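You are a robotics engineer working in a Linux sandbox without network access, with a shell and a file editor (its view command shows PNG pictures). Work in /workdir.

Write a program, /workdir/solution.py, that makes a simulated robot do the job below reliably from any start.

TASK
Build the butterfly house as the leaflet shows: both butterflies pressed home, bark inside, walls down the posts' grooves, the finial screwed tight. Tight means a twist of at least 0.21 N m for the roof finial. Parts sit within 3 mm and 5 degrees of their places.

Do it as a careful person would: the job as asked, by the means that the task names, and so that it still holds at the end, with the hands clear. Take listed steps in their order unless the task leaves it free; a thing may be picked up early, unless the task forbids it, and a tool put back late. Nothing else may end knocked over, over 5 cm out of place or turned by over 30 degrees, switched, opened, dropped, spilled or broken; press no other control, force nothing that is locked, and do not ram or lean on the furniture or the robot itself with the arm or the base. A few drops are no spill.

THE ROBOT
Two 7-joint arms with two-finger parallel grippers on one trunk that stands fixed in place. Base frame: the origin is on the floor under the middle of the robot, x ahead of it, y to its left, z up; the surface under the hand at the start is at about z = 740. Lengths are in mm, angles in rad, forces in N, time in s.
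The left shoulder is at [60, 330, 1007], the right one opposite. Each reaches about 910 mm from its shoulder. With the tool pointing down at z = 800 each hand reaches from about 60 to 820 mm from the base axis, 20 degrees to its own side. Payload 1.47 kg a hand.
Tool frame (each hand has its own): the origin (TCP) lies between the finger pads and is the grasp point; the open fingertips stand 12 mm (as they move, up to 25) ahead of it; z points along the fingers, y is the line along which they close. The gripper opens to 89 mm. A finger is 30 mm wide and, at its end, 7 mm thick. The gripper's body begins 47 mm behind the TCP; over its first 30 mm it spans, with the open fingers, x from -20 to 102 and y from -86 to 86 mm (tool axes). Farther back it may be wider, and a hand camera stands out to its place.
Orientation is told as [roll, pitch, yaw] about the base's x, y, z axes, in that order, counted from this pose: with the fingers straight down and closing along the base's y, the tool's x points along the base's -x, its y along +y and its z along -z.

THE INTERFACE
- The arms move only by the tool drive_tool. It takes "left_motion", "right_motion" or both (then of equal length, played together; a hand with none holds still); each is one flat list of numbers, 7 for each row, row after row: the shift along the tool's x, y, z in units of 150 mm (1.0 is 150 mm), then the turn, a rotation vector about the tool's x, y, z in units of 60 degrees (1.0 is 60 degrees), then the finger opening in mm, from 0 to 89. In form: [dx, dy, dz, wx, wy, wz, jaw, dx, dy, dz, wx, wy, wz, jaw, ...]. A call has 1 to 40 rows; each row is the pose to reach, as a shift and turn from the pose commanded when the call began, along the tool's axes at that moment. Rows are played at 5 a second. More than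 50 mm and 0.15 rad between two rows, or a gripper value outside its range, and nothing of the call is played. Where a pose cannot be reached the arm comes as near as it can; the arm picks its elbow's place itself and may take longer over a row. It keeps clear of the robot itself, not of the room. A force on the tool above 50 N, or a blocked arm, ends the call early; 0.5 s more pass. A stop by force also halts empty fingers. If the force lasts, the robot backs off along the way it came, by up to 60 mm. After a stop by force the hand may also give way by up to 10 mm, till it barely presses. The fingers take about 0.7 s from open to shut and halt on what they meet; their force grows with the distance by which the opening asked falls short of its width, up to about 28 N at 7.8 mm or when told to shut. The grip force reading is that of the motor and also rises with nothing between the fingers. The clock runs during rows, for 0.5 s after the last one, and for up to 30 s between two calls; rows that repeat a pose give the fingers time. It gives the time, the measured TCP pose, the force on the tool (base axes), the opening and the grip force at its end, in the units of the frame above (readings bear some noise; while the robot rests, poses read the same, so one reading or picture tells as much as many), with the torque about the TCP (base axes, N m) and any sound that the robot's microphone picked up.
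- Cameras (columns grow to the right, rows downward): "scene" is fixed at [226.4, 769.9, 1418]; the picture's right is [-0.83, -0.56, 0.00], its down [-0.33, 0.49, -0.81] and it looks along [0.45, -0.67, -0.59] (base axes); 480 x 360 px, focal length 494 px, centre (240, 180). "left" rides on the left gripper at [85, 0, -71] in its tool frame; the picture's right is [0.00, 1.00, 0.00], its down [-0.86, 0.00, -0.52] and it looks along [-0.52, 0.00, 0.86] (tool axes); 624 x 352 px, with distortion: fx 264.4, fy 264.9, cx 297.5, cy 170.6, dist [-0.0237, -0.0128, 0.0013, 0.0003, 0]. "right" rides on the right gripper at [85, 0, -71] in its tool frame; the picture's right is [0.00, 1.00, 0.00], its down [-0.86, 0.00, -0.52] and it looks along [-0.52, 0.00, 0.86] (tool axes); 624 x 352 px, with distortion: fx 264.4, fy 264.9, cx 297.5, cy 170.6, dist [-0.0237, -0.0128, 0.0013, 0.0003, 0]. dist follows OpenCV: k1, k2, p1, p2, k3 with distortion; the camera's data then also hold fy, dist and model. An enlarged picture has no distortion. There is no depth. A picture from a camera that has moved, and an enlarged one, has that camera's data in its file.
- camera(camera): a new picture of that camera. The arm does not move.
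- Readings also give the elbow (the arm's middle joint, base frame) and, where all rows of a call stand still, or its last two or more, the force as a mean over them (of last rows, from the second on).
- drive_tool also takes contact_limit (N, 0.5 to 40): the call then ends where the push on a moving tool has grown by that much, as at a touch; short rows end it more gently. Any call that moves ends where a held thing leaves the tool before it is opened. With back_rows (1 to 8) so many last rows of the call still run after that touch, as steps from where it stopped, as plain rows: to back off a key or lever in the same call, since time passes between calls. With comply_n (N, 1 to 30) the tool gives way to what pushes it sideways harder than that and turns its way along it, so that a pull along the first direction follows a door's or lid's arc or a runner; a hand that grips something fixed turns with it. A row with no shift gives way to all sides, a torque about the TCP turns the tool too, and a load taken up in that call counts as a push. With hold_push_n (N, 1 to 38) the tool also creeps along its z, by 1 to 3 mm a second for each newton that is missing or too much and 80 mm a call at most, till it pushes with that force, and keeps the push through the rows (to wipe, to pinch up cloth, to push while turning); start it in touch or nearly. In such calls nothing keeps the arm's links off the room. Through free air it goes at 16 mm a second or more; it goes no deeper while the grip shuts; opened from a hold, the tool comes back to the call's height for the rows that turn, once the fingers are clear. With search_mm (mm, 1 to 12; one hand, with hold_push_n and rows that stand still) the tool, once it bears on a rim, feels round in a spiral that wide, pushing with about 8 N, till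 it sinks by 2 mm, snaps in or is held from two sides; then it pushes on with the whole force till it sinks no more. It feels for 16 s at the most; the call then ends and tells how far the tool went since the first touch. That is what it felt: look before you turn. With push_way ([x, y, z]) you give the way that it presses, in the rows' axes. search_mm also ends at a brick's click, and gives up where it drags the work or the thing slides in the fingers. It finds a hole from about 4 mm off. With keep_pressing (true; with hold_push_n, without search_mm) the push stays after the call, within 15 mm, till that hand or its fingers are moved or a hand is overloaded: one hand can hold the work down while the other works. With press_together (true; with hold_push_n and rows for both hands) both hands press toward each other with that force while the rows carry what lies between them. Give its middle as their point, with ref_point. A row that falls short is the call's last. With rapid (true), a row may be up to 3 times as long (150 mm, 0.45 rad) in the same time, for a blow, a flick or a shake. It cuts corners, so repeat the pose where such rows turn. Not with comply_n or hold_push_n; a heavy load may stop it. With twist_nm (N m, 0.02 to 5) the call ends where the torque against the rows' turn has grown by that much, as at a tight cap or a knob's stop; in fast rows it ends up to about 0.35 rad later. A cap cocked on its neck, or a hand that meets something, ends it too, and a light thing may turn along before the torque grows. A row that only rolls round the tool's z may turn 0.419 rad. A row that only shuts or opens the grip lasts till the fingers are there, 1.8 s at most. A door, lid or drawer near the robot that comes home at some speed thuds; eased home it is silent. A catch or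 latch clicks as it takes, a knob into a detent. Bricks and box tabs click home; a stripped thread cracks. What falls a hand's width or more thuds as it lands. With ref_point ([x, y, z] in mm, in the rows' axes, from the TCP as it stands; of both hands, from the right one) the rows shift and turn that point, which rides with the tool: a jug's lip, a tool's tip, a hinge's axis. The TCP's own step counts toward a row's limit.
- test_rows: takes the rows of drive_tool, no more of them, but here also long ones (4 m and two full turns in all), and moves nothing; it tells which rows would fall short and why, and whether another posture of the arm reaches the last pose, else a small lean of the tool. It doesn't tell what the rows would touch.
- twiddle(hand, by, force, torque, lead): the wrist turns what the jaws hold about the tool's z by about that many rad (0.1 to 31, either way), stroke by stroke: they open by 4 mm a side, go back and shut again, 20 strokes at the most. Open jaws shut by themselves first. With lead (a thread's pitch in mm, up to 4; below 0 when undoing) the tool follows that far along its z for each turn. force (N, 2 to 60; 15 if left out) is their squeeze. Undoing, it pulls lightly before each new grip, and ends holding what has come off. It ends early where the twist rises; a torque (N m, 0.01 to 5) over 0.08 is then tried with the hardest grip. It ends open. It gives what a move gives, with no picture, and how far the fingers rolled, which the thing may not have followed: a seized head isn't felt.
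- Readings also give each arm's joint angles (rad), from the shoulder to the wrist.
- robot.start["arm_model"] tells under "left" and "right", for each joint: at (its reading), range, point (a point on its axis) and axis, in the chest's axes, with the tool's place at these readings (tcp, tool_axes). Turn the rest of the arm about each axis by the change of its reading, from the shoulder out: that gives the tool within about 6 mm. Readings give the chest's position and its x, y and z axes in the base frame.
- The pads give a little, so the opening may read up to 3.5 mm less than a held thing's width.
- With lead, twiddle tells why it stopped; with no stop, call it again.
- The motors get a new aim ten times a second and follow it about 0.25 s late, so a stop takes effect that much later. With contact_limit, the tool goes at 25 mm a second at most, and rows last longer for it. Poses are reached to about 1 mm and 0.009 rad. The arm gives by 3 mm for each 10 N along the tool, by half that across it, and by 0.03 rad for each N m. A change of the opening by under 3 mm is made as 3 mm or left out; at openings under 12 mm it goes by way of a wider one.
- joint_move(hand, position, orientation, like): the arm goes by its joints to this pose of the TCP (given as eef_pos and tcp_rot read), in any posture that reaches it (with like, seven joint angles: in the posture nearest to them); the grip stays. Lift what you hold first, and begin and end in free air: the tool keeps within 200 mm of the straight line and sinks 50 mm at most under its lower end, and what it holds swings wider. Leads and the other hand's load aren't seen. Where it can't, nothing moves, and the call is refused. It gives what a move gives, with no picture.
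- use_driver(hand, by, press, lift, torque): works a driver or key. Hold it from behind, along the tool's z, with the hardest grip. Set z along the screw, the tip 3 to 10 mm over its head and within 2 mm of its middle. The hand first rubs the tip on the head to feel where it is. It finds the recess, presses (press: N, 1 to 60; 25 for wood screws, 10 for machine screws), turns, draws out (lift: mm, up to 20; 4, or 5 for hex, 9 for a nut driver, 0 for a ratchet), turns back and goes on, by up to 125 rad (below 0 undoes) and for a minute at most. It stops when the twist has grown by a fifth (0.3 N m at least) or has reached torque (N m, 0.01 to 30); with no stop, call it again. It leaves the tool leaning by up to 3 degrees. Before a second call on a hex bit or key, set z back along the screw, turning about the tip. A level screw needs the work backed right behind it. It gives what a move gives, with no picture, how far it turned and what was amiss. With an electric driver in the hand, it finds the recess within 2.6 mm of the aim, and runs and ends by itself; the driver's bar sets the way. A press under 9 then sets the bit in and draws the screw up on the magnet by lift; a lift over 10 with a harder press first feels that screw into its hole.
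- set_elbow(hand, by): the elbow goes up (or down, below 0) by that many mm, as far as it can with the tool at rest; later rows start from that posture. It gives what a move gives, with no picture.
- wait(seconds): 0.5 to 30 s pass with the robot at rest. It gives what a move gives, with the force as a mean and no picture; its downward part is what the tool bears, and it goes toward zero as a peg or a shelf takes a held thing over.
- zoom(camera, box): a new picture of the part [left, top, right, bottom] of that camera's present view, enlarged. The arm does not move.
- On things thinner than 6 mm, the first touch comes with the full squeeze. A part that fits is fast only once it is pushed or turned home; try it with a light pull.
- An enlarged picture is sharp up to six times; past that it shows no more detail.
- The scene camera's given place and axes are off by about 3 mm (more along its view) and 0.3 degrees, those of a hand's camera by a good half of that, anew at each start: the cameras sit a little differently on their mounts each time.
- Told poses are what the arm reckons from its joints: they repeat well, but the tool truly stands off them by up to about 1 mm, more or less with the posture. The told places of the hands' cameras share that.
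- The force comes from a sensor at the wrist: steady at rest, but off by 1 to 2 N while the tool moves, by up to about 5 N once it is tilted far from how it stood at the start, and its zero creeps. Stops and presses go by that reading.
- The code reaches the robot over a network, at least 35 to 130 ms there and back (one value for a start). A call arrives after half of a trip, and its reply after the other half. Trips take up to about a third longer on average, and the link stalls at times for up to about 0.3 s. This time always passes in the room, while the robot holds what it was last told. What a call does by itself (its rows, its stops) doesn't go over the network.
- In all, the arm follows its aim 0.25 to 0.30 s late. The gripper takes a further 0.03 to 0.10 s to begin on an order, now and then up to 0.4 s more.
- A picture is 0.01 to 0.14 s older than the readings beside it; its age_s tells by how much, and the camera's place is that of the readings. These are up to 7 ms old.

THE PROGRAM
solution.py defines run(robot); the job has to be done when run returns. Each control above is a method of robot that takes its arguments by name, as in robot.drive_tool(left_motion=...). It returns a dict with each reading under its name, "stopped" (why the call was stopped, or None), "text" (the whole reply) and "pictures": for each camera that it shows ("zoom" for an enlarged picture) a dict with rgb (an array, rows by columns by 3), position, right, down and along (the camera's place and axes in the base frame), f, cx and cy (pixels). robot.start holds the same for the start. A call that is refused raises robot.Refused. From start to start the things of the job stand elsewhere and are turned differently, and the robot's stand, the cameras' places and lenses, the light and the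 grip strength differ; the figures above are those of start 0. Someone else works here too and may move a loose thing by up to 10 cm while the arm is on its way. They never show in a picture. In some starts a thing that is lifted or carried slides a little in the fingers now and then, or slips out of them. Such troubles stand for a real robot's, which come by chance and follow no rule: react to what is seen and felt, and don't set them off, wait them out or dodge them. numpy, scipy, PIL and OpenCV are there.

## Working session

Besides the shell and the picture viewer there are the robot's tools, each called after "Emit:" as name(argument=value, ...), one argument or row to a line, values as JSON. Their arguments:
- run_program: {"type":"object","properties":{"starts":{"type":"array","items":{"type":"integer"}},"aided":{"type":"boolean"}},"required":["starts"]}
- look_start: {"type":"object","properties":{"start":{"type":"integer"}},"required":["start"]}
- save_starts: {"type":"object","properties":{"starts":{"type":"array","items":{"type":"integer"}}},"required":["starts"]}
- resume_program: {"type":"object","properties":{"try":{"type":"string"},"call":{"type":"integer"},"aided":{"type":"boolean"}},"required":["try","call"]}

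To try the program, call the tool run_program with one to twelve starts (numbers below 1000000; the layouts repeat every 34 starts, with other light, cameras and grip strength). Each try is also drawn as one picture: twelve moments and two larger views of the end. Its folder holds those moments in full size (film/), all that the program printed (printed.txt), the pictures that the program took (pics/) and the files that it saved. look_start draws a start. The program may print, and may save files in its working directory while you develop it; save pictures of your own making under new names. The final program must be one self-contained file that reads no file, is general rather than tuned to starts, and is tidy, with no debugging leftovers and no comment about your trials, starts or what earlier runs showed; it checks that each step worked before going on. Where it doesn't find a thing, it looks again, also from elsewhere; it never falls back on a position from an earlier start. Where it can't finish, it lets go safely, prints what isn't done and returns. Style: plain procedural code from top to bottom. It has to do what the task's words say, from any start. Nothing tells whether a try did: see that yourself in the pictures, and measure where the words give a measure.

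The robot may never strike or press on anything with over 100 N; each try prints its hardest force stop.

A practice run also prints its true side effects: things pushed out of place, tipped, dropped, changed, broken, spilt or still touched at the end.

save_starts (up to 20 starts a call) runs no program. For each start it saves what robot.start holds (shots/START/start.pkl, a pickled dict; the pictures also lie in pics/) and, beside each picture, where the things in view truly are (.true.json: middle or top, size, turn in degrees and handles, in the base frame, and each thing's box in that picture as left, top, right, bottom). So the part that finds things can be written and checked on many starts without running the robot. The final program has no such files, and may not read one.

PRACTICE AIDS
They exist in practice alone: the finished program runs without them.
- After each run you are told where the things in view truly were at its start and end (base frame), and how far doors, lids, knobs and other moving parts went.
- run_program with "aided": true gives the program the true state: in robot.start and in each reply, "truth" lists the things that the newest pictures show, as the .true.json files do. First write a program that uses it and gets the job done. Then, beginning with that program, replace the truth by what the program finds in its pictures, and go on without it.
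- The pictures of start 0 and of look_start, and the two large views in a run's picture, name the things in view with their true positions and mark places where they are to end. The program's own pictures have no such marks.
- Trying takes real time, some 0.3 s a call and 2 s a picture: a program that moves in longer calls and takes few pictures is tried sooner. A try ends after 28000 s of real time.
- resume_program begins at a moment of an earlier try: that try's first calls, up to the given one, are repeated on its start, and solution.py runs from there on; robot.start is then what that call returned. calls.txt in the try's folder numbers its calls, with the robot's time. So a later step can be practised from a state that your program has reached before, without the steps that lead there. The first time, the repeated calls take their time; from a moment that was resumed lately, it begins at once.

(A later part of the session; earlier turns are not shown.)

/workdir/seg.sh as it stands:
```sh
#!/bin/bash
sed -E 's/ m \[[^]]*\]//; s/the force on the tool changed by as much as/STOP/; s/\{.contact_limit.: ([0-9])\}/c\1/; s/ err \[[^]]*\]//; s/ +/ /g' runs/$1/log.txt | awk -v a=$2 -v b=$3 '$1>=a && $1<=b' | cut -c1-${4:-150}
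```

```bash
cd /workdir && ./seg.sh 025_start17 790 1060 220 | head -150
```

```text
 790.8 #675 wait {'seconds': 0.5} l at [ 471.1 200. 1118.8] gap 20.1 f [-1.0, -0.2, -0.2] 
 790.8 FIT is_gone floor m0.80 len3661 moved 3.8 mm 0.2 deg [589.6 160.4 738.8 90.2 0. 0.2] vs truth [-1. 1.5 -1.3]
 792.0 #677 drive l at [ 501.9 224.3 1113.9] gap 20.1 f [-1.0, -0.3, -0.3] 
 793.0 #678 wait {'seconds': 0.5} l at [ 501.7 224.4 1113.4] gap 20.1 f [-1.0, -0.1, -0.2] 
 793.0 FIT is_gone floor m0.80 len3672 moved 4.0 mm 0.3 deg [589.6 160.5 738.7 90.2 -0. 0.2] vs truth [-1. 1.7 -1.4]
 796.2 #680 drive {'contact_limit': 10} l at [ 544.9 266.9 1101.5] gap 20.1 f [-0.9, -0.2, -0.4] 
 797.9 #681 drive l at [ 602.9 352.4 1072.3] gap 20.1 f [-0.5, 0.1, -0.5] 
 802.1 #682 drive {'contact_limit': 10} l at [ 635.1 429.8 1041. ] gap 20.1 f [-0.7, -0.2, -0.3] 
 806.9 #683 drive {'contact_limit': 10} l at [649.8 330.3 995.9] gap 0.0 f [-0.9, -0.1, 0.0] the held thing left the tool; the commanded {'heard': 'thud'}
 809.5 #684 drive l at [ 635.1 429.9 1042.1] gap 0.0 f [-0.7, -0.5, -0.2] 
 809.5 TROUBLE the arm stopped on its way
 809.5 NOTE lost post
 809.5 TROUBLE the post slipped out of the fingers
 810.9 #685 drive l at [ 635.2 429.9 1042.2] gap 88.7 f [-0.9, -0.4, -0.1] 
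 813.1 #686 joint l at [ 575.5 230.5 1149.9] gap 88.7 f [-1.1, -0.4, -0.4] 
 813.1 travelled, posture off 0.01
 814.8 #687 joint r at [ 574.5 -229.6 1150.4] gap 88.7 f [0.1, 1.0, 0.0] 
 814.8 travelled, posture off 0.03
 815.8 #688 wait {'seconds': 0.5} r at [ 574.9 -229.7 1150.4] gap 88.7 f [0.1, 1.0, 0.0] 
 815.8 FIT is_gone floor m0.85 len4794 moved 0.6 mm 0.2 deg [592.4 158.4 739.5 90.1 0.1 -0.2] vs truth [ 1. -0.3 -0.4]
 815.8 FIT is_gone wall rack m0.79 len3793 moved 0.4 mm 0.8 deg [780.4 360.7 739.8 -92.7 0.1 0.8] 
 815.8 FIT is_gone side wall m0.86 len1970 moved 1.1 mm 1.2 deg [735.1 413.4 748.8 -92.8 -0.3 2.1] vs truth [-0.6 -1.1 2.2]
 815.8 FIT is_gone front wall m0.76 len2276 moved 0.5 mm 0.9 deg [729.3 310. 746.5 -92.8 -0.5 1.5] vs truth [-0.5 -0.3 -0.1]
 815.8 FIT is_gone back wall m0.93 len762 moved 0.5 mm 0.6 deg [835.6 410.1 746.5 -92.5 -0.2 2.1] vs truth [-0.1 0.4 -0. ]
 815.8 FIT is_gone side wall m0.75 len982 moved 0.4 mm 0.9 deg [830.5 306.3 746.6 -92.6 -0.1 2.1] vs truth [-0.3 0.5 0. ]
 815.8 FIT is_gone bark rack m0.92 len1605 moved 1.9 mm 0.2 deg [ 523.9 -165.7 738.7 -83.5 -0.1 0.2] 
 815.8 FIT is_gone bark m0.90 len987 moved 0.8 mm 0.3 deg [592.9 177.8 748. 179.9 0.2 0. ] vs truth [ 0.7 -0.2 0.5]
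 815.8 FIT is_gone bark m0.89 len963 moved 1.1 mm 0.5 deg [592.9 140. 748.5 0.5 -0.2 0. ] vs truth [ 0.7 -0. 1. ]
 815.8 FIT is_gone post rack m0.93 len2565 moved 0.7 mm 0.2 deg [473.5 225. 739.7 88.2 0.1 -0.2] 
 815.8 FIT is_gone post m0.90 len1219 moved 0.8 mm 0.2 deg [471.6 150.1 749.9 178.3 0.1 0.1] vs truth [1.4 0.2 1.4]
 815.8 FIT is_gone post m0.86 len1145 moved 0.8 mm 0.1 deg [474.6 250. 749.6 88.2 0.1 -0.1] vs truth [0.4 0.1 1.1]
 815.8 FIT is_gone post m0.86 len1731 moved 0.6 mm 0.2 deg [637.3 113.6 749.4 89.9 0. -0.2] vs truth [1.1 0.6 0.9]
 815.8 FIT is_gone roof m0.88 len2352 moved 0.7 mm 0.1 deg [ 676.2 -131.6 739.4 173.5 0. -0.1] vs truth [ 0.1 -0.6 -0.6]
 815.8 FIT is_gone cup m0.90 len606 moved 0.5 mm 0.4 deg [ 690.7 158.7 748. -120.8 0.1 0.2] vs truth [ 0.6 -0.3 -0. ]
 815.8 FIT is_gone finial m0.73 len591 moved 0.4 mm 1.1 deg [ 646.5 -278.5 754.8 -112.9 3.3 92.3] vs truth [-0.9 0.3 -0. ]
 825.6 #720 joint r at [ 499.9 -159.8 1150.1] gap 88.7 f [0.5, 0.9, 0.4] 
 825.6 travelled, posture off 0.03
 827.5 #721 joint l at [ 500.6 160.5 1149.9] gap 88.7 f [-1.2, -0.4, -0.5] 
 827.5 travelled, posture off 0.03
 828.5 #722 wait {'seconds': 0.5} l at [ 500.7 160.7 1149.6] gap 88.7 f [-1.2, -0.2, -0.6] 
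 828.5 NOTE found post [880. 16. 757. 7. -16. -91.] None vs truth 246.8 mm 126.4 deg
 828.5 MOVE post left 0 20 [471. 151. 749. 178. 0. 0.]
 836.7 #729 joint r at [ 420.3 -490.3 1129.8] gap 88.7 f [-0.7, 0.6, -0.4] 
 836.7 travelled, posture off 0.04
 837.9 #730 drive l at [ 500.8 160.6 1149.7] gap 34.0 f [-1.1, -0.4, -0.7] 
 841.2 #731 joint l at [ 487.7 152. 1017.7] gap 33.7 f [-0.8, -0.3, -0.3] 
 844.4 #732 drive {'contact_limit': 10} l at [470.5 150.8 955.3] gap 33.7 f [-0.9, -0.3, 0.1] 
 845.3 #733 joint l at [470.4 150.7 955.7] gap 33.7 f [-0.9, -0.2, 0.0] 
 845.3 travelled, posture off 0.08
 846.4 #734 wait {'seconds': 0.5} l at [470.5 150.7 955.6] gap 33.7 f [-0.8, -0.1, -0.1] 
 846.4 FIT refit post rack m0.89 len4038 moved 1.0 mm 0.2 deg [473.4 226.2 739.6 88.2 -0. -0.1] 
 846.4 FIT refit post m0.90 len2079 moved 0.3 mm 0.2 deg [471.2 151.1 749.5 178.2 0.1 -0. ] vs truth [1. 1. 1.]
 847.8 #738 drive l at [470.6 150.5 957. ] gap 33.7 f [-0.9, -0.2, -0.1] 
 848.9 #739 wait {'seconds': 0.5} l at [470.6 150.5 956.9] gap 33.7 f [-0.9, -0.1, -0.2] 
 851.9 #740 drive c5 l at [470.9 151.6 895.5] gap 33.7 f [-0.9, -0.1, 0.0] 
 852.8 #741 drive l at [470.9 151.7 895.4] gap 20.1 f [-0.9, -0.2, 0.1] 
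 854.2 #742 drive l at [470.6 151.9 940.6] gap 20.1 f [-1.0, -0.4, -0.2] 
 854.2 took
 855.5 #743 drive l at [469.5 152.4 962.7] gap 20.1 f [-1.0, -0.4, -0.4] 
 856.6 #744 wait {'seconds': 0.5} l at [469.8 152.2 962.8] gap 20.1 f [-0.9, -0.4, -0.4] 
 856.6 FIT is_gone floor m0.79 len3746 moved 3.8 mm 0.1 deg [589.3 159.7 738.6 90.1 0. 0.1] vs truth [-1.5 0.8 -1.4]
 859.2 #746 drive l at [ 577.8 299.1 1007.3] gap 20.1 f [-1.3, -0.4, -0.6] 
 861.4 #747 drive l at [ 615.2 467.9 1031.6] gap 20.1 f [-1.1, -0.3, -0.2] 
 868.0 #748 drive {'contact_limit': 10} l at [644.1 328.6 983.2] gap 20.1 f [-1.1, 0.2, -0.3] 
 869.0 #749 wait {'seconds': 0.5} l at [644.1 328.8 983. ] gap 20.1 f [-0.9, 0.1, -0.4] 
 869.0 FIT is_gone floor m0.80 len3738 moved 3.8 mm 0.2 deg [589.3 160. 738.8 90.2 -0. 0.1] vs truth [-1.4 1. -1.3]
 875.1 #751 drive {'contact_limit': 10} l at [636.4 203.7 941.4] gap 20.1 f [-0.9, 0.0, -0.1] 
 875.1 travelled, posture off 0.57
 876.1 #752 wait {'seconds': 0.5} l at [636.5 204.1 941.5] gap 20.1 f [-0.8, -0.1, -0.2] 
 876.1 FIT refit floor m0.77 len8050 moved 1.4 mm 0.2 deg [592.7 159.5 739.8 90.1 -0. -0.2] vs truth [ 1.3 0.5 -0.1]
 876.1 FIT refit floor m0.77 len8166 moved 1.4 mm 0.2 deg [592.6 159.5 739.8 90.1 -0. -0.1] vs truth [ 1.3 0.5 -0.1]
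 876.1 FIT side_view floor m0.85 len6424 moved 3.9 mm 0.3 deg [589.6 161. 738. 90.1 -0. 0.1] vs truth [-1.2 2. -2.1]
 876.1 FIT refit_held post m0.85 len2278 moved 0.5 mm 0.2 deg [ 636.7 203.2 795.4 -180. 0.1 0.1] vs truth [ 0.6 0.3 -0.1]
 876.1 FIT refit_held post m0.85 len2275 moved 0.5 mm 0.2 deg [636.7 203.2 795.4 180. 0.1 0.1] vs truth [ 0.6 0.4 -0.1]
 878.9 #757 drive c6 l at [637.7 203.4 926.6] gap 20.1 f [-1.0, -0.3, 0.5] STOP 
 880.0 #758 wait {'seconds': 0.5} l at [637.1 205. 926.4] gap 20.1 f [-1.1, -0.5, 0.1] 
 880.0 FIT refit floor m0.78 len7790 moved 0.2 mm 0.1 deg [592.5 159.6 740. 90. -0. -0.1] vs truth [1.2 0.5 0.1]
 880.0 FIT refit floor m0.78 len7771 moved 0.2 mm 0.1 deg [592.5 159.6 740. 90. -0. -0.1] vs truth [1.2 0.5 0.1]
 880.0 FIT side_view floor m0.87 len6146 moved 3.6 mm 0.3 deg [589.5 160.7 738.3 90. -0. 0.1] vs truth [-1.3 1.6 -1.8]
 880.0 FIT refit_held post m0.83 len2297 moved 0.5 mm 0.2 deg [637. 204.3 780.5 179.9 -0. 0.1] vs truth [-0. 0.4 0. ]
 880.0 FIT refit_held post m0.83 len2307 moved 0.5 mm 0.2 deg [637. 204.3 780.5 179.9 -0. 0.1] vs truth [-0. 0.4 0. ]
 882.2 #763 drive c6 l at [637.5 205. 926.4] gap 20.1 f [-1.0, -0.1, 0.1] STOP 
 883.3 #764 wait {'seconds': 0.5} l at [637.6 204.9 926.4] gap 20.1 f [-1.4, -0.1, 0.2] 
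 883.3 FIT refit floor m0.80 len7698 moved 0.1 mm 0.2 deg [592.5 159.6 739.9 90. -0. -0.1] vs truth [ 1.2 0.5 -0. ]
 883.3 FIT refit floor m0.80 len7739 moved 0.1 mm 0.2 deg [592.5 159.6 739.9 90. -0. -0.1] vs truth [ 1.2 0.5 -0. ]
 883.3 FIT side_view floor m0.87 len6209 moved 3.5 mm 0.3 deg [589.6 160.8 738.3 90. -0. 0.1] vs truth [-1.1 1.7 -1.8]
 883.3 FIT refit_held post m0.81 len2321 moved 0.6 mm 0.3 deg [636.8 204.3 780.5 179.8 -0.3 0. ] vs truth [ 0.2 0.4 -0. ]
 883.3 FIT refit_held post m0.81 len2330 moved 0.6 mm 0.3 deg [636.8 204.3 780.5 179.8 -0.3 0. ] vs truth [ 0.2 0.4 -0. ]
 885.5 #769 drive c6 l at [638. 204.7 926.3] gap 20.1 f [-1.3, -0.1, 0.6] STOP 
 886.6 #770 wait {'seconds': 0.5} l at [638. 204.8 926.3] gap 20.1 f [-1.1, -0.2, 0.4] 
 886.6 FIT refit floor m0.77 len7703 moved 0.2 mm 0.1 deg [592.5 159.7 739.9 90.1 -0.1 -0.1] vs truth [ 0.2 0.6 -0. ]
 886.6 FIT refit floor m0.77 len7803 moved 0.2 mm 0.1 deg [592.5 159.7 739.9 90.1 -0.1 -0.1] vs truth [ 0.2 0.6 -0.1]
 886.6 FIT side_view floor m0.86 len6187 moved 3.5 mm 0.2 deg [589.6 160.9 738.3 90. -0. 0.1] vs truth [-2.2 1.8 -1.8]
 886.6 FIT refit_held post m0.80 len2331 moved 0.3 mm 0.1 deg [ 637.4 204.4 780.1 -180. -0.2 0. ] vs truth [ 0.7 1.5 -0.4]
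 886.6 FIT refit_held post m0.80 len2322 moved 0.3 mm 0.1 deg [ 637.4 204.5 780.1 -180. -0.2 0. ] vs truth [ 0.7 1.5 -0.4]
 888.8 #775 drive c6 l at [637.8 204.6 926.3] gap 20.1 f [-1.4, 0.2, 1.4] STOP 
 888.8 TROUBLE the post could not be lined up
 890.5 #776 joint r at [ 574.6 -229.9 1150.2] gap 88.7 f [0.2, 0.7, -0.3] 
 890.5 travelled, posture off 0.01
 891.6 #777 wait {'seconds': 0.5} r at [ 575.4 -229.9 1150.3] gap 88.7 f [0.4, 0.8, 0.1] 
 891.6 FIT is_gone floor m0.84 len3105 moved 0.2 mm 0.2 deg [592.3 159.7 740. 90. -0.1 -0.1] vs truth [0. 0.5 0. ]
 891.6 FIT is_gone wall rack m0.81 len2873 moved 1.6 mm 0.7 deg [781.1 362.4 739.8 -92.9 0.1 0.6] 
 891.6 FIT is_gone side wall m0.00 len0 moved 0.0 mm 0.0 deg [735.4 413.4 747.8 -92.8 -0.8 1. ] vs truth [ 1.1 -0.5 1.2]
 891.6 FIT is_gone front wall m0.95 len928 moved 1.4 mm 1.2 deg [729.7 308.8 746.2 -92.9 -1.2 1.7] vs truth [-0.5 -0.5 -0.3]
 891.6 FIT is_gone back wall m0.97 len519 moved 0.5 mm 0.5 deg [835.3 410.1 746.5 -92.7 -0.5 1.9] vs truth [-0.1 0.9 -0. ]
 891.6 FIT is_gone side wall m0.86 len1197 moved 2.0 mm 1.0 deg [831.7 307.9 747.1 -92.5 0.1 2.3] vs truth [0.8 1.9 0.5]
 891.6 FIT is_gone bark rack m0.91 len1606 moved 1.8 mm 0.2 deg [ 524.1 -165.7 738.6 -83.5 -0.1 0.1] 
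 891.6 FIT is_gone bark m0.85 len1402 moved 2.4 mm 0.9 deg [593.7 176.7 748.6 179.8 0.5 0.7] vs truth [ 1.1 -0.5 1.1]
 891.6 FIT is_gone bark m0.92 len1637 moved 0.6 mm 0.4 deg [593. 140.4 748.2 0.4 -0.2 -0. ] vs truth [0.8 0.5 0.7]
 891.6 FIT is_gone post rack m0.94 len866 moved 0.8 mm 0.1 deg [473. 226.1 739.3 88.2 -0. -0. ] 
 891.6 FIT is_gone post m0.56 len1711 moved 2.1 mm 2.8 deg [879.7 17.1 754.1 7.3 -14. -89.9] vs truth [233.4 -16.1 -74.8]
 891.6 FIT is_gone post m0.84 len314 moved 0.4 mm 0.2 deg [474.4 251. 749.2 88. -0.2 0. ] vs truth [0.4 0.7 0.7]
 891.6 FIT is_gone post m0.87 len2511 moved 6.5 mm 0.9 deg [636. 108.8 751. 89.2 0.3 -0.1] vs truth [-0. -3.7 2.5]
 891.6 FIT is_gone roof m0.89 len2351 moved 0.8 mm 0.1 deg [ 676.3 -131.6 739.2 173.5 0. -0. ] vs truth [ 0.3 -0.6 -0.8]
 891.6 FIT is_gone cup m0.94 len1127 moved 0.5 mm 0.5 deg [ 690.9 159.6 747.8 -120.5 0.1 0.5] vs truth [ 0.8 0.6 -0.2]
 891.6 FIT is_gone finial m0.74 len588 moved 0.3 mm 1.3 deg [ 646.8 -278.5 754.8 -112.9 3.5 92.5] vs truth [-0.6 0.3 -0. ]
 896.1 #805 joint r at [ 419.6 -489.9 1130.1] gap 88.7 f [-0.4, 0.8, 0.7] 
 896.1 travelled, posture off 0.06
 897.7 #806 wait {'seconds': 0.5} r at [ 419.8 -489.8 1130.1] gap 88.7 f [-0.1, 0.7, 0.2] 
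 897.7 FIT is_gone floor m0.80 len3680 moved 3.2 mm 0.1 deg [589.9 160.6 738.5 90.1 -0. 0.1] vs truth [-2. 1.6 -1.5]
 899.9 #808 drive l at [ 588. 313.3 1028.6] gap 20.1 f [-1.4, -0.1, -0.3] 
 900.9 #809 wait {'seconds': 0.5} l at [ 588.4 313.6 1028.8] gap 20.1 f [-1.3, -0.1, 0.0] 
 900.9 FIT is_gone floor m0.80 len3681 moved 3.3 mm 0.1 deg [589.6 160.4 738.6 90.1 -0. 0.1] vs truth [-2.2 1.4 -1.4]
 903.3 #811 drive l at [ 572.7 269.1 1027.6] gap 20.1 f [-1.1, 0.2, 0.4] 
 904.3 #812 wait {'seconds': 0.5} l at [ 573.1 268.9 1027.5] gap 20.1 f [-1.2, 0.0, 0.1] 
 904.3 FIT is_gone floor m0.79 len3669 moved 3.3 mm 0.1 deg [589.6 160.5 738.6 90.1 -0. 0.1] vs truth [-2.2 1.5 -1.4]
 906.7 #814 drive l at [ 552. 225.5 1030.5] gap 20.1 f [-1.2, 0.1, -0.2] 
 907.8 #815 wait {'seconds': 0.5} l at [ 552.6 225.5 1030.8] gap 20.1 f [-1.1, 0.0, -0.1] 
 907.8 FIT is_gone floor m0.80 len3693 moved 3.3 mm 0.1 deg [589.6 160.5 738.6 90.2 -0. 0.1] vs truth [-2.2 1.5 -1.4]
 910.1 #817 drive l at [ 528.6 183.9 1037.4] gap 20.1 f [-1.1, 0.0, 0.1] 
 911.1 #818 wait {'seconds': 0.5} l at [ 528.7 184.2 1037.1] gap 20.1 f [-1.3, 0.1, 0.2] 
 911.1 FIT is_gone floor m0.79 len3682 moved 3.3 mm 0.1 deg [589.5 160.3 738.7 90.1 -0. 0.1] vs truth [-2.2 1.4 -1.4]
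 913.3 #820 drive l at [ 503.9 151.2 1043.7] gap 20.1 f [-1.1, -0.2, -0.1] 
 914.3 #821 wait {'seconds': 0.5} l at [ 504.2 151.5 1043.5] gap 20.1 f [-1.2, -0.2, 0.0] 
 914.3 FIT is_gone floor m0.78 len3657 moved 3.4 mm 0.1 deg [589.5 160.5 738.6 90.1 -0. 0.1] vs truth [-2.2 1.5 -1.5]
 919.8 #823 drive {'contact_limit': 10} l at [546.3 113.8 940.5] gap 20.1 f [-0.9, 0.0, 0.3] 
 919.8 travelled, posture off 0.56
 920.8 #824 wait {'seconds': 0.5} l at [546.3 113.9 940.7] gap 20.1 f [-0.9, 0.0, 0.0] 
 920.8 FIT refit floor m0.82 len9241 moved 1.5 mm 0.1 deg [592.4 158.3 740.5 90.1 -0. -0.1] vs truth [ 0.1 -0.7 0.6]
 920.8 FIT side_view floor m0.82 len4418 moved 3.9 mm 0.2 deg [589.5 160.2 738.8 90.1 -0. 0.1] vs truth [-2.3 1.2 -1.3]
 920.8 FIT refit_held post m0.88 len2123 moved 0.1 mm 0.2 deg [547.2 114.4 794.6 0.2 -0.3 -0.1] vs truth [ 0.8 -0.5 0.1]
 920.8 FIT refit_held post m0.88 len2127 moved 0.1 mm 0.2 deg [547.2 114.4 794.6 0.2 -0.3 -0.1] vs truth [ 0.8 -0.5 0.1]
 923.3 #829 drive c6 l at [547.5 112.7 916.5] gap 20.1 f [-0.9, -0.3, 0.0] 
 924.3 #830 wait {'seconds': 0.5} l at [547.6 112.7 916.5] gap 20.1 f [-1.0, -0.1, 0.0] 
 924.3 FIT refit floor m0.82 len9305 moved 0.3 mm 0.2 deg [592.4 158.2 740.2 90. 0. -0.2] vs truth [ 0. -0.7 0.3]
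 924.3 FIT side_view floor m0.85 len4273 moved 4.0 mm 0.3 deg [589.5 160.6 738.7 90.1 -0.1 0.1] vs truth [-2.2 1.4 -1.3]
 924.3 FIT refit_held post m0.84 len2296 moved 0.5 mm 0.3 deg [548. 113.4 770.3 -0.6 -0.2 0. ] vs truth [ 0.7 -0.6 -0.2]
 924.3 FIT refit_held post m0.84 len2296 moved 0.5 mm 0.3 deg [548. 113.4 770.3 -0.6 -0.2 0. ] vs truth [ 0.7 -0.6 -0.2]
 926.2 #835 drive c6 l at [547.4 112.6 908.9] gap 20.1 f [-1.1, -0.2, 0.1] 
 927.2 #836 wait {'seconds': 0.5} l at [547.6 112.6 909.3] gap 20.1 f [-1.0, -0.2, -0.1] 
```

```bash
cd /workdir && ls runs/025_start17 runs/025_start17/film | head -60; cat src/a_shapes.py
```

```text
runs/025_start17:
calls.txt
film
film.png
fits
log.txt
pics
printed.txt
solution.py

runs/025_start17/film:
00_0s.png
01_65s.png
02_115s.png
03_169s.png
04_237s.png
05_327s.png
06_500s.png
07_684s.png
08_844s.png
09_987s.png
10_1246s.png
11_1316s.png
"""Builds the butterfly house that the leaflet shows.

Lengths are in mm. A pose is a 4 x 4 matrix. Every thing is modelled by convex solids; the same
models serve to find it in pictures and to keep the arms clear of it.
"""
import contextlib
import functools
import itertools

import cv2
import numpy as np
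from scipy.sparse.csgraph import dijkstra
from scipy.spatial import ConvexHull
from scipy.spatial.transform import Rotation

DEG = np.pi / 180
X, Y, Z = np.eye(3)
HANDS = ("left", "right")
RNG = np.random.default_rng(0)
EDGE_DATA = ("edge", "along", "n1", "n2", "smooth")


# ---------------------------------------------------------------- poses

def pose(place=(0, 0, 0), turn=None):
    T = np.eye(4)
    T[:3, 3] = place
    if turn is not None:
        T[:3, :3] = turn
    return T


def rot(vector):
    return Rotation.from_rotvec(vector).as_matrix()


def rotvec(R):
    return Rotation.from_matrix(R[:3, :3]).as_rotvec()


def yawed(degrees, place=(0, 0, 0)):
    return pose(place, rot(Z * degrees * DEG))


def inv(T):
    return pose(-T[:3, :3].T @ T[:3, 3], T[:3, :3].T)


def at(T, points):
    return np.asarray(points, float) @ T[:3, :3].T + T[:3, 3]


def shifted(T, by):
    return pose(T[:3, 3] + by, T[:3, :3])


def turned(T, vector, about):
    R = rot(vector)
    return pose(about - R @ about, R) @ T


def norm(v):
    return np.linalg.norm(v, axis=-1)


def unit(v):
    return v / np.maximum(norm(v), 1e-9)[..., None]


def apart(A, B):
    """Distance and angle (degrees) between two poses."""
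    return norm(A[:3, 3] - B[:3, 3]), norm(rotvec(inv(A) @ B)) / DEG


# ---------------------------------------------------------------- shapes

def solid(points, colour=None):
    """A convex solid: its face planes, triangles and creases."""
    points = np.array(points, float)
    hull = ConvexHull(points)
    normals = hull.equations[:, :3]
    creases = [(*points[np.delete(hull.simplices[i], k)], normals[i], normals[j])
               for i, others in enumerate(hull.neighbors) for k, j in enumerate(others)
               if i < j and normals[i] @ normals[j] < 0.99999]
    first = np.unique(hull.equations.round(4) + 0.0, axis=0, return_index=True)[1]
    return dict(points=points, colour=colour, planes=hull.equations[first], normals=normals,
                triangles=points[hull.simplices], creases=creases, low=points.min(0), high=points.max(0))


def box(xs, ys, zs, colour=None):
    return solid(list(itertools.product(xs, ys, zs)), colour)


def taper(levels, colour=None, centre=(0, 0)):
    """A stack of rectangles, each given as (z, half length, half width)."""
    return solid([(centre[0] + i * a, centre[1] + j * b, z)
                  for z, a, b in levels for i in (-1, 1) for j in (-1, 1)], colour)


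def lathe(levels, colour=None, centre=(0, 0), sides=24):
    """A stack of circles, each given as (z, radius)."""
    angles = np.arange(sides) * 2 * np.pi / sides
    grow = 1 / np.cos(np.pi / sides / 1.25)
    return solid([(centre[0] + grow * r * np.cos(a), centre[1] + grow * r * np.sin(a), z)
                  for z, r in levels for a in angles], colour)


def outside(piece, points):
    """How far points lie outside a solid (below zero: inside)."""
    return (points @ piece["planes"][:, :3].T + piece["planes"][:, 3]).max(-1)


def filled(solids, cuts, points):
    full = np.any([outside(s, points) < 0 for s in solids], axis=0)
    return full & ~np.any([outside(c, points) < 0.01 for c in cuts], axis=0) if cuts else full


def shape(solids, cuts=(), step=1.0):
    """A thing's model: solids less cuts, with points along its edges and points on its skin."""
    rows = []
    for piece in list(solids) + list(cuts):
        for a, b, n1, n2 in piece["creases"]:
            count = max(1, round(norm(b - a) / step))
            rows += [(a + (b - a) * (k + 0.5) / count, (b - a) / count, n1, n2) for k in range(count)]
    point, along, n1, n2 = np.array(rows).transpose(1, 0, 2)
    angles = (np.arange(16) + 0.37) * np.pi / 8
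    ring = n1[:, None] * np.cos(angles)[:, None] + np.cross(unit(along), n1)[:, None] * np.sin(angles)[:, None]
    share = filled(solids, cuts, point[:, None] + 0.2 * ring).mean(1)
    smooth = (n1 * n2).sum(1) > np.cos(24 * DEG)
    keep = (share > 0) & (share < 1) & (smooth | (share != 0.5))
    triangles = np.concatenate([s["triangles"] for s in solids])
    areas = norm(np.cross(triangles[:, 1] - triangles[:, 0], triangles[:, 2] - triangles[:, 0])) / 2
    pick = RNG.choice(len(areas), 1500, p=areas / areas.sum())
    skin = (triangles[pick] * RNG.dirichlet([1, 1, 1], len(pick))[..., None]).sum(1)
    normal = np.concatenate([s["normals"] for s in solids])[pick]
    colour = np.array([s["colour"] for s in solids for _ in s["triangles"]])[pick]
    bare = ~filled(solids, (), skin + 0.1 * normal)
    corners = np.concatenate([s["points"] for s in solids])
    return dict(solids=solids, edge=point[keep], along=along[keep], n1=n1[keep], n2=n2[keep], smooth=smooth[keep],
                skin=skin[bare], normal=normal[bare], colour=colour[bare], area=np.full(bare.sum(), areas.sum() / len(pick)),
                corners=corners, middle=(corners.min(0) + corners.max(0)) / 2, size=norm(np.ptp(corners, axis=0)))


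def merged(members):
    """One model of several, each given with its pose."""
    model = {key: np.concatenate([at(T, m[key]) for m, T in members]) for key in ("edge", "skin", "corners")}
    model.update({key: np.concatenate([m[key] @ T[:3, :3].T for m, T in members]) for key in ("along", "n1", "n2", "normal")})
    model.update({key: np.concatenate([m[key] for m, T in members]) for key in ("smooth", "colour", "area")})
    model["solids"] = [solid(at(T, s["points"]), s["colour"]) for m, T in members for s in m["solids"]]
    return dict(model, middle=members[0][0]["middle"], size=norm(np.ptp(model["corners"], axis=0)))


def slot(x, y, length, width, zs):
    return box((x - length / 2, x + length / 2), (y - width / 2, y + width / 2), zs)


def floor_shape():
    cuts = [slot(x, y, 12.6, 12.6, (8, 20)) for x in (-45, 45) for y in (-45, 45)]
    cuts += [slot(x, 0, 11, 41, (10, 20)) for x in (-19, 19)]
    cuts += [lathe([(8, r), (20, r)], centre=c) for r, c in ((15.5, (0, -98)), (4.2, (-52, -108)), (4.2, (52, -108)))]
    return shape([box((-72, 72), (-132, 66), (0, 20), "cedar"), lathe([(20, 3), (244, 3)], "cedar", sides=16)], cuts)


def post_shape():
    grooves = [[(x, y * w, z) for x in (4, 10) for y in (-1, 1) for z, w in levels]
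               for levels in (((11, 3.5), (155, 3.5)), ((155, 3.5), (161, 5.4)))]
    cuts = [solid(np.array(g)[:, order]) for g in grooves for order in ([0, 1, 2], [1, 0, 2])]
    return shape([taper([(11, 10, 10), (161, 10, 10)], "ivory"),
                  taper([(0, 3.5, 3.5), (3, 6, 6), (11, 6, 6)], "ivory")], cuts)


def wall_shape(colour, openings):
    cuts = [solid([(x + 4 * np.cos(a), y, 78 + (half - 4) * np.sign(np.sin(a)) + 4 * np.sin(a))
                   for a in np.arange(7.5, 360, 15) * DEG for y in (-3, 3)]) for x, half in openings]
    return shape([taper([(0, 38, 2), (3, 40, 3), (146, 40, 3), (149, 38, 2)], colour)], cuts)


def butterfly_shape(colour, notch, fore, hind):
    wings = [solid([(side * x, y, z + 0.25 * x) for x, y in [(1.5, 0), notch] + outline for z in (49.8, 52.8)], colour)
             for outline in (fore, hind) for side in (-1, 1)]
    return shape([lathe([(0, 2.7), (1.3, 4), (11, 4)], "pine"), lathe([(11, 6.7), (15, 6.7)], "green"),
                  lathe([(15, 3.8), (38.9, 3.8)], "green"), box((-7, 7), (-11.8, 11.8), (38.9, 51.5), "black")] + wings,
                 step=0.6)


def rack_shape(length, width, cuts):
    return shape([taper([(0, length / 2, width / 2), (20, length / 2, width / 2)], "slate")], cuts)


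POST_SEATS = (-75, -25, 25, 75)
WALL_SEATS = ((-52, -50), (52, -50), (-52, 50), (52, 50))
BARK_SEATS = (-90, -40)
STEM_SEATS = (18, 85)
SHAPES = {
    "floor": floor_shape(),
    "post": post_shape(),
    "back wall": wall_shape("pink", []),
    "side wall": wall_shape("teal", [(0, 38)]),
    "front wall": wall_shape("yellow", [(-21, 32), (0, 46), (21, 32)]),
    "bark": shape([taper([(0, 18.5, 3.5), (2.5, 20, 5), (122.5, 20, 5), (125, 18.5, 3.5)], "brown")]),
    "roof": shape([taper([(6, 74, 74), (10, 74, 74), (47, 16, 16)], "red"), taper([(47, 16, 16), (69, 16, 16)], "ivory"),
                   taper([(0, 64, 64), (6, 64, 64)], "ivory")], [slot(0, 0, 7.4, 7.4, (47, 69))]),
    "cup": shape([lathe([(0, 13.4), (2.5, 15), (28, 15)], "copper", sides=32)],
                 [lathe([(4, 12.8), (28, 12.8)], sides=32)], 0.6),
    "finial": shape([lathe([(0, 14.3), (20, 14.3), (26, 10), (33, 3.8)], "brown", sides=32),
                     lathe([(33, 3.8), (40, 2)], "brown", sides=16)], [lathe([(0, 3.5), (12, 3.5)])], 0.6),
    "orange butterfly": butterfly_shape("orange", (17.5, 0.7),
                                        [(22.8, 7.5), (24.7, 16), (21.9, 20.1), (13, 18.1), (4.3, 10.6)],
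                                        [(19.9, -5), (18.5, -12.7), (12, -17.8), (5.9, -14.5), (2.2, -8)]),
    "blue butterfly": butterfly_shape("blue", (15.2, 0.1),
                                      [(20, 1.5), (23.9, 7), (23, 13.3), (17.7, 17.2), (9.7, 16.4), (3.9, 11.4)],
                                      [(19.9, -4.5), (19.4, -11), (13.4, -15.7), (6.4, -14.1), (2.3, -8)]),
    "leaflet": shape([solid([(x + 0.5 * up, y, 0.866 * up) for x in (0, 200) for y in (-900, 900) for up in (0, 310)],
                            "paper")], step=50),
    "post rack": rack_shape(200, 56, [slot(x, 0, 13, 13, (8, 20)) for x in POST_SEATS]),
    "wall rack": rack_shape(210, 140, [slot(x, y, 82.5, 7.2, (6, 20)) for x, y in WALL_SEATS]),
    "bark rack": rack_shape(230, 70, [slot(x, 0, 11.5, 41.5, (8, 20)) for x in BARK_SEATS]
                            + [lathe([(8, 4.7), (20, 4.7)], centre=(x, 0)) for x in STEM_SEATS]),
    "haze": shape([box((380, 1100), (-900, 900), (700, 985), "paper")], step=200),
    "wrist": shape([taper([(-250, 52, 52), (-150, 45, 45)], "ivory")], step=10),
    "hand": shape([box((-58, 108), (-86, 86), (-150, -45), "black"), box((-20, 20), (-64, 64), (-45, 25), "black")], step=10),
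    "whirl": shape([lathe([(25, 36), (-58, 75)], "black"), lathe([(-58, 115), (-150, 115)], "black")], step=10),
    "forearm": shape([taper([(-330, 55, 55), (50, 55, 55)], "ivory", (-15, 0))], step=10),
}


def tip_reach(gap):
    """How far the fingertips stand ahead of the TCP at this opening."""
    return np.sqrt(52 ** 2 - (gap / 2 - 9) ** 2) - 26.5


def finger_solids(gap):
    """Pads, their backs and the linkage, in the tool's frame."""
    half, tip = gap / 2, tip_reach(gap)
    elbow = [np.interp(gap, (0, 10, 30, 60, 89), v) for v in ((52, 57.5, 66, 77.5, 86), (-39.5, -42, -49, -58, -71))]
    pieces = [[(x, half + y, tip + z) for x, z in ((-16, -42), (16, -42), (-16, -3), (16, -3), (-13, 0), (13, 0))
               for y in (0, 6.6)],
              [(x, half + y, tip + z) for x, z in ((-8.5, -42), (8.5, -42), (-8.5, -15), (8.5, -15), (-4, -10.3), (4, -10.3))
               for y in (6.6, 13.4)],
              [(x, y, z) for x in (-15, 15) for y, z in ((half + 2, tip - 42), (half + 16, tip - 42), (10, -55), (40, -55))],
              [(x, y, z) for x in (-8, 8) for y, z in ((half + 16, tip - 42), (elbow[0], elbow[1] + 4),
                                                       (elbow[0], elbow[1] - 4), (40, elbow[1] - 26))]]
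    return [solid(np.array(p) * (1, side, 1), "black") for p in pieces for side in (-1, 1)]


# ---------------------------------------------------------------- the things of the job

WALLS = ("side wall", "back wall", "front wall")
BUTTERFLIES = ("orange butterfly", "blue butterfly")
SMALL = ("cup", "finial", *BUTTERFLIES)
SYMMETRY = {**dict.fromkeys(WALLS, 2), "bark": 2, "roof": 4, "cup": 12, "finial": 12}
# For each rack: the kinds that a seat takes, and where such a part sits.
SEATS = {"post rack": [(("post",), pose((x, 0, 9))) for x in POST_SEATS],
         "wall rack": [(WALLS, pose((x, y, 6.5))) for x, y in WALL_SEATS],
         "bark rack": [(("bark",), yawed(90, (x, 0, 8))) for x in BARK_SEATS]
         + [(BUTTERFLIES, pose((x, 0, 9))) for x in STEM_SEATS]}
STOCK = {"wall rack": ["side wall", "front wall", "back wall", "side wall"], "bark rack": ["bark"] * 2, "post rack": ["post"] * 4}
BIG = ("floor", "roof", *SEATS)
# How a loose part may rest: its tilt and its roll about its own axis.
RESTS = {"cup": ((0, 0), (90, 0), (180, 0)), "finial": ((91, 0), (0, 0), (122, 0)),
         "post": ((90, 0), (0, 0)), "bark": ((90, 0), (90, 90), (0, 0)), **dict.fromkeys(WALLS, ((90, 0), (0, 0))),
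         **dict.fromkeys(BUTTERFLIES, ((80, 0), (75, 180), (70, 90), (70, -90), (180, 0)))}
# The leaflet's steps. A seat: the kind of part, its pose on the floor and how deep it goes in.
STEPS = (
    [("cup", pose((0, -98, 8)), 12), ("orange butterfly", pose((-52, -108, 9.5)), 11), ("blue butterfly", pose((52, -108, 9.5)), 11)],
    [("bark", yawed(90, (x, 0, 8)), 12) for x in (-19, 19)],
    [("post", yawed(yaw) @ pose((-45, -45, 9)), 11) for yaw in (0, 90, 180, 270)],
    [("side wall", yawed(90, (x, 0, 20)), 150) for x in (-45, 45)] + [("back wall", pose((0, 45, 20)), 150)],
    [("front wall", pose((0, -45, 20)), 150)],
    [("roof", pose((0, 0, 163)), 81)],
    [("finial", pose((0, 0, 233)), 11)],
)
NOW = {}


def add_thing(kind, T=None, base=None, seat=None):
    NOW["things"].append(dict(kind=kind, pose=T, base=base, seat=seat, held=None, done=False, failed=(), sunk=0, was=None))
    return NOW["things"][-1]


def things_of(*kinds):
    return [t for t in NOW["things"] if t["kind"] in kinds]


def members(base):
    return [t for t in NOW["things"] if base is not None and t["base"] is base]


def obstacles(*but):
    return [t for t in NOW["things"] if t["pose"] is not None and not (t["base"] or t)["held"] and not t["held"]
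            and not any(t is b for b in but)]


def load(hand):
    return next((t for t in NOW["things"] if t["held"] == hand), None)


def set_pose(thing, T):
    """Notes where a thing is; whatever sits in it goes along."""
    for member in members(thing):
        member["pose"] = None if T is None else T @ member["seat"]
    thing["pose"] = T


def seat_in(thing, base, T):
    thing.update(base=base, seat=inv(base["pose"]) @ T if base else None, held=None)
    set_pose(thing, T)


def lose(thing):
    thing.update(held=None, base=None, done=False, was=None if thing["held"] else thing["pose"])
    set_pose(thing, None)


def model_of(thing):
    """A thing's model, together with whatever sits in it."""
    parts = [(SHAPES[t["kind"]], t["seat"]) for t in members(thing)]
    return merged([(SHAPES[thing["kind"]], np.eye(4))] + parts) if parts else SHAPES[thing["kind"]]


def resting(kind, tilt, roll):
    """The pose of a part at rest, counted from the spot on the table under its middle."""
    R = rot(X * tilt * DEG) @ rot(Z * roll * DEG)
    middle = R @ SHAPES[kind]["middle"]
    return pose((-middle[0], -middle[1], -(SHAPES[kind]["corners"] @ R.T)[:, 2].min()), R)


def upended(kind, T):
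    return T @ turned(np.eye(4), Y * np.pi, SHAPES[kind]["middle"])


def alike(kind, T, other):
    """Of the poses that are as good as T, the one nearest to another pose."""
    if kind in ("bark", "back wall") and T[:3, 2] @ other[:3, 2] < 0:
        T = upended(kind, T)
    step = 360 / SYMMETRY.get(kind, 1) if SYMMETRY.get(kind, 1) <= 4 else 0.1
    R = (inv(T) @ other)[:2, :2]
    return T @ yawed(round(np.arctan2(R[1, 0] - R[0, 1], R.trace()) / DEG / step) * step)
```

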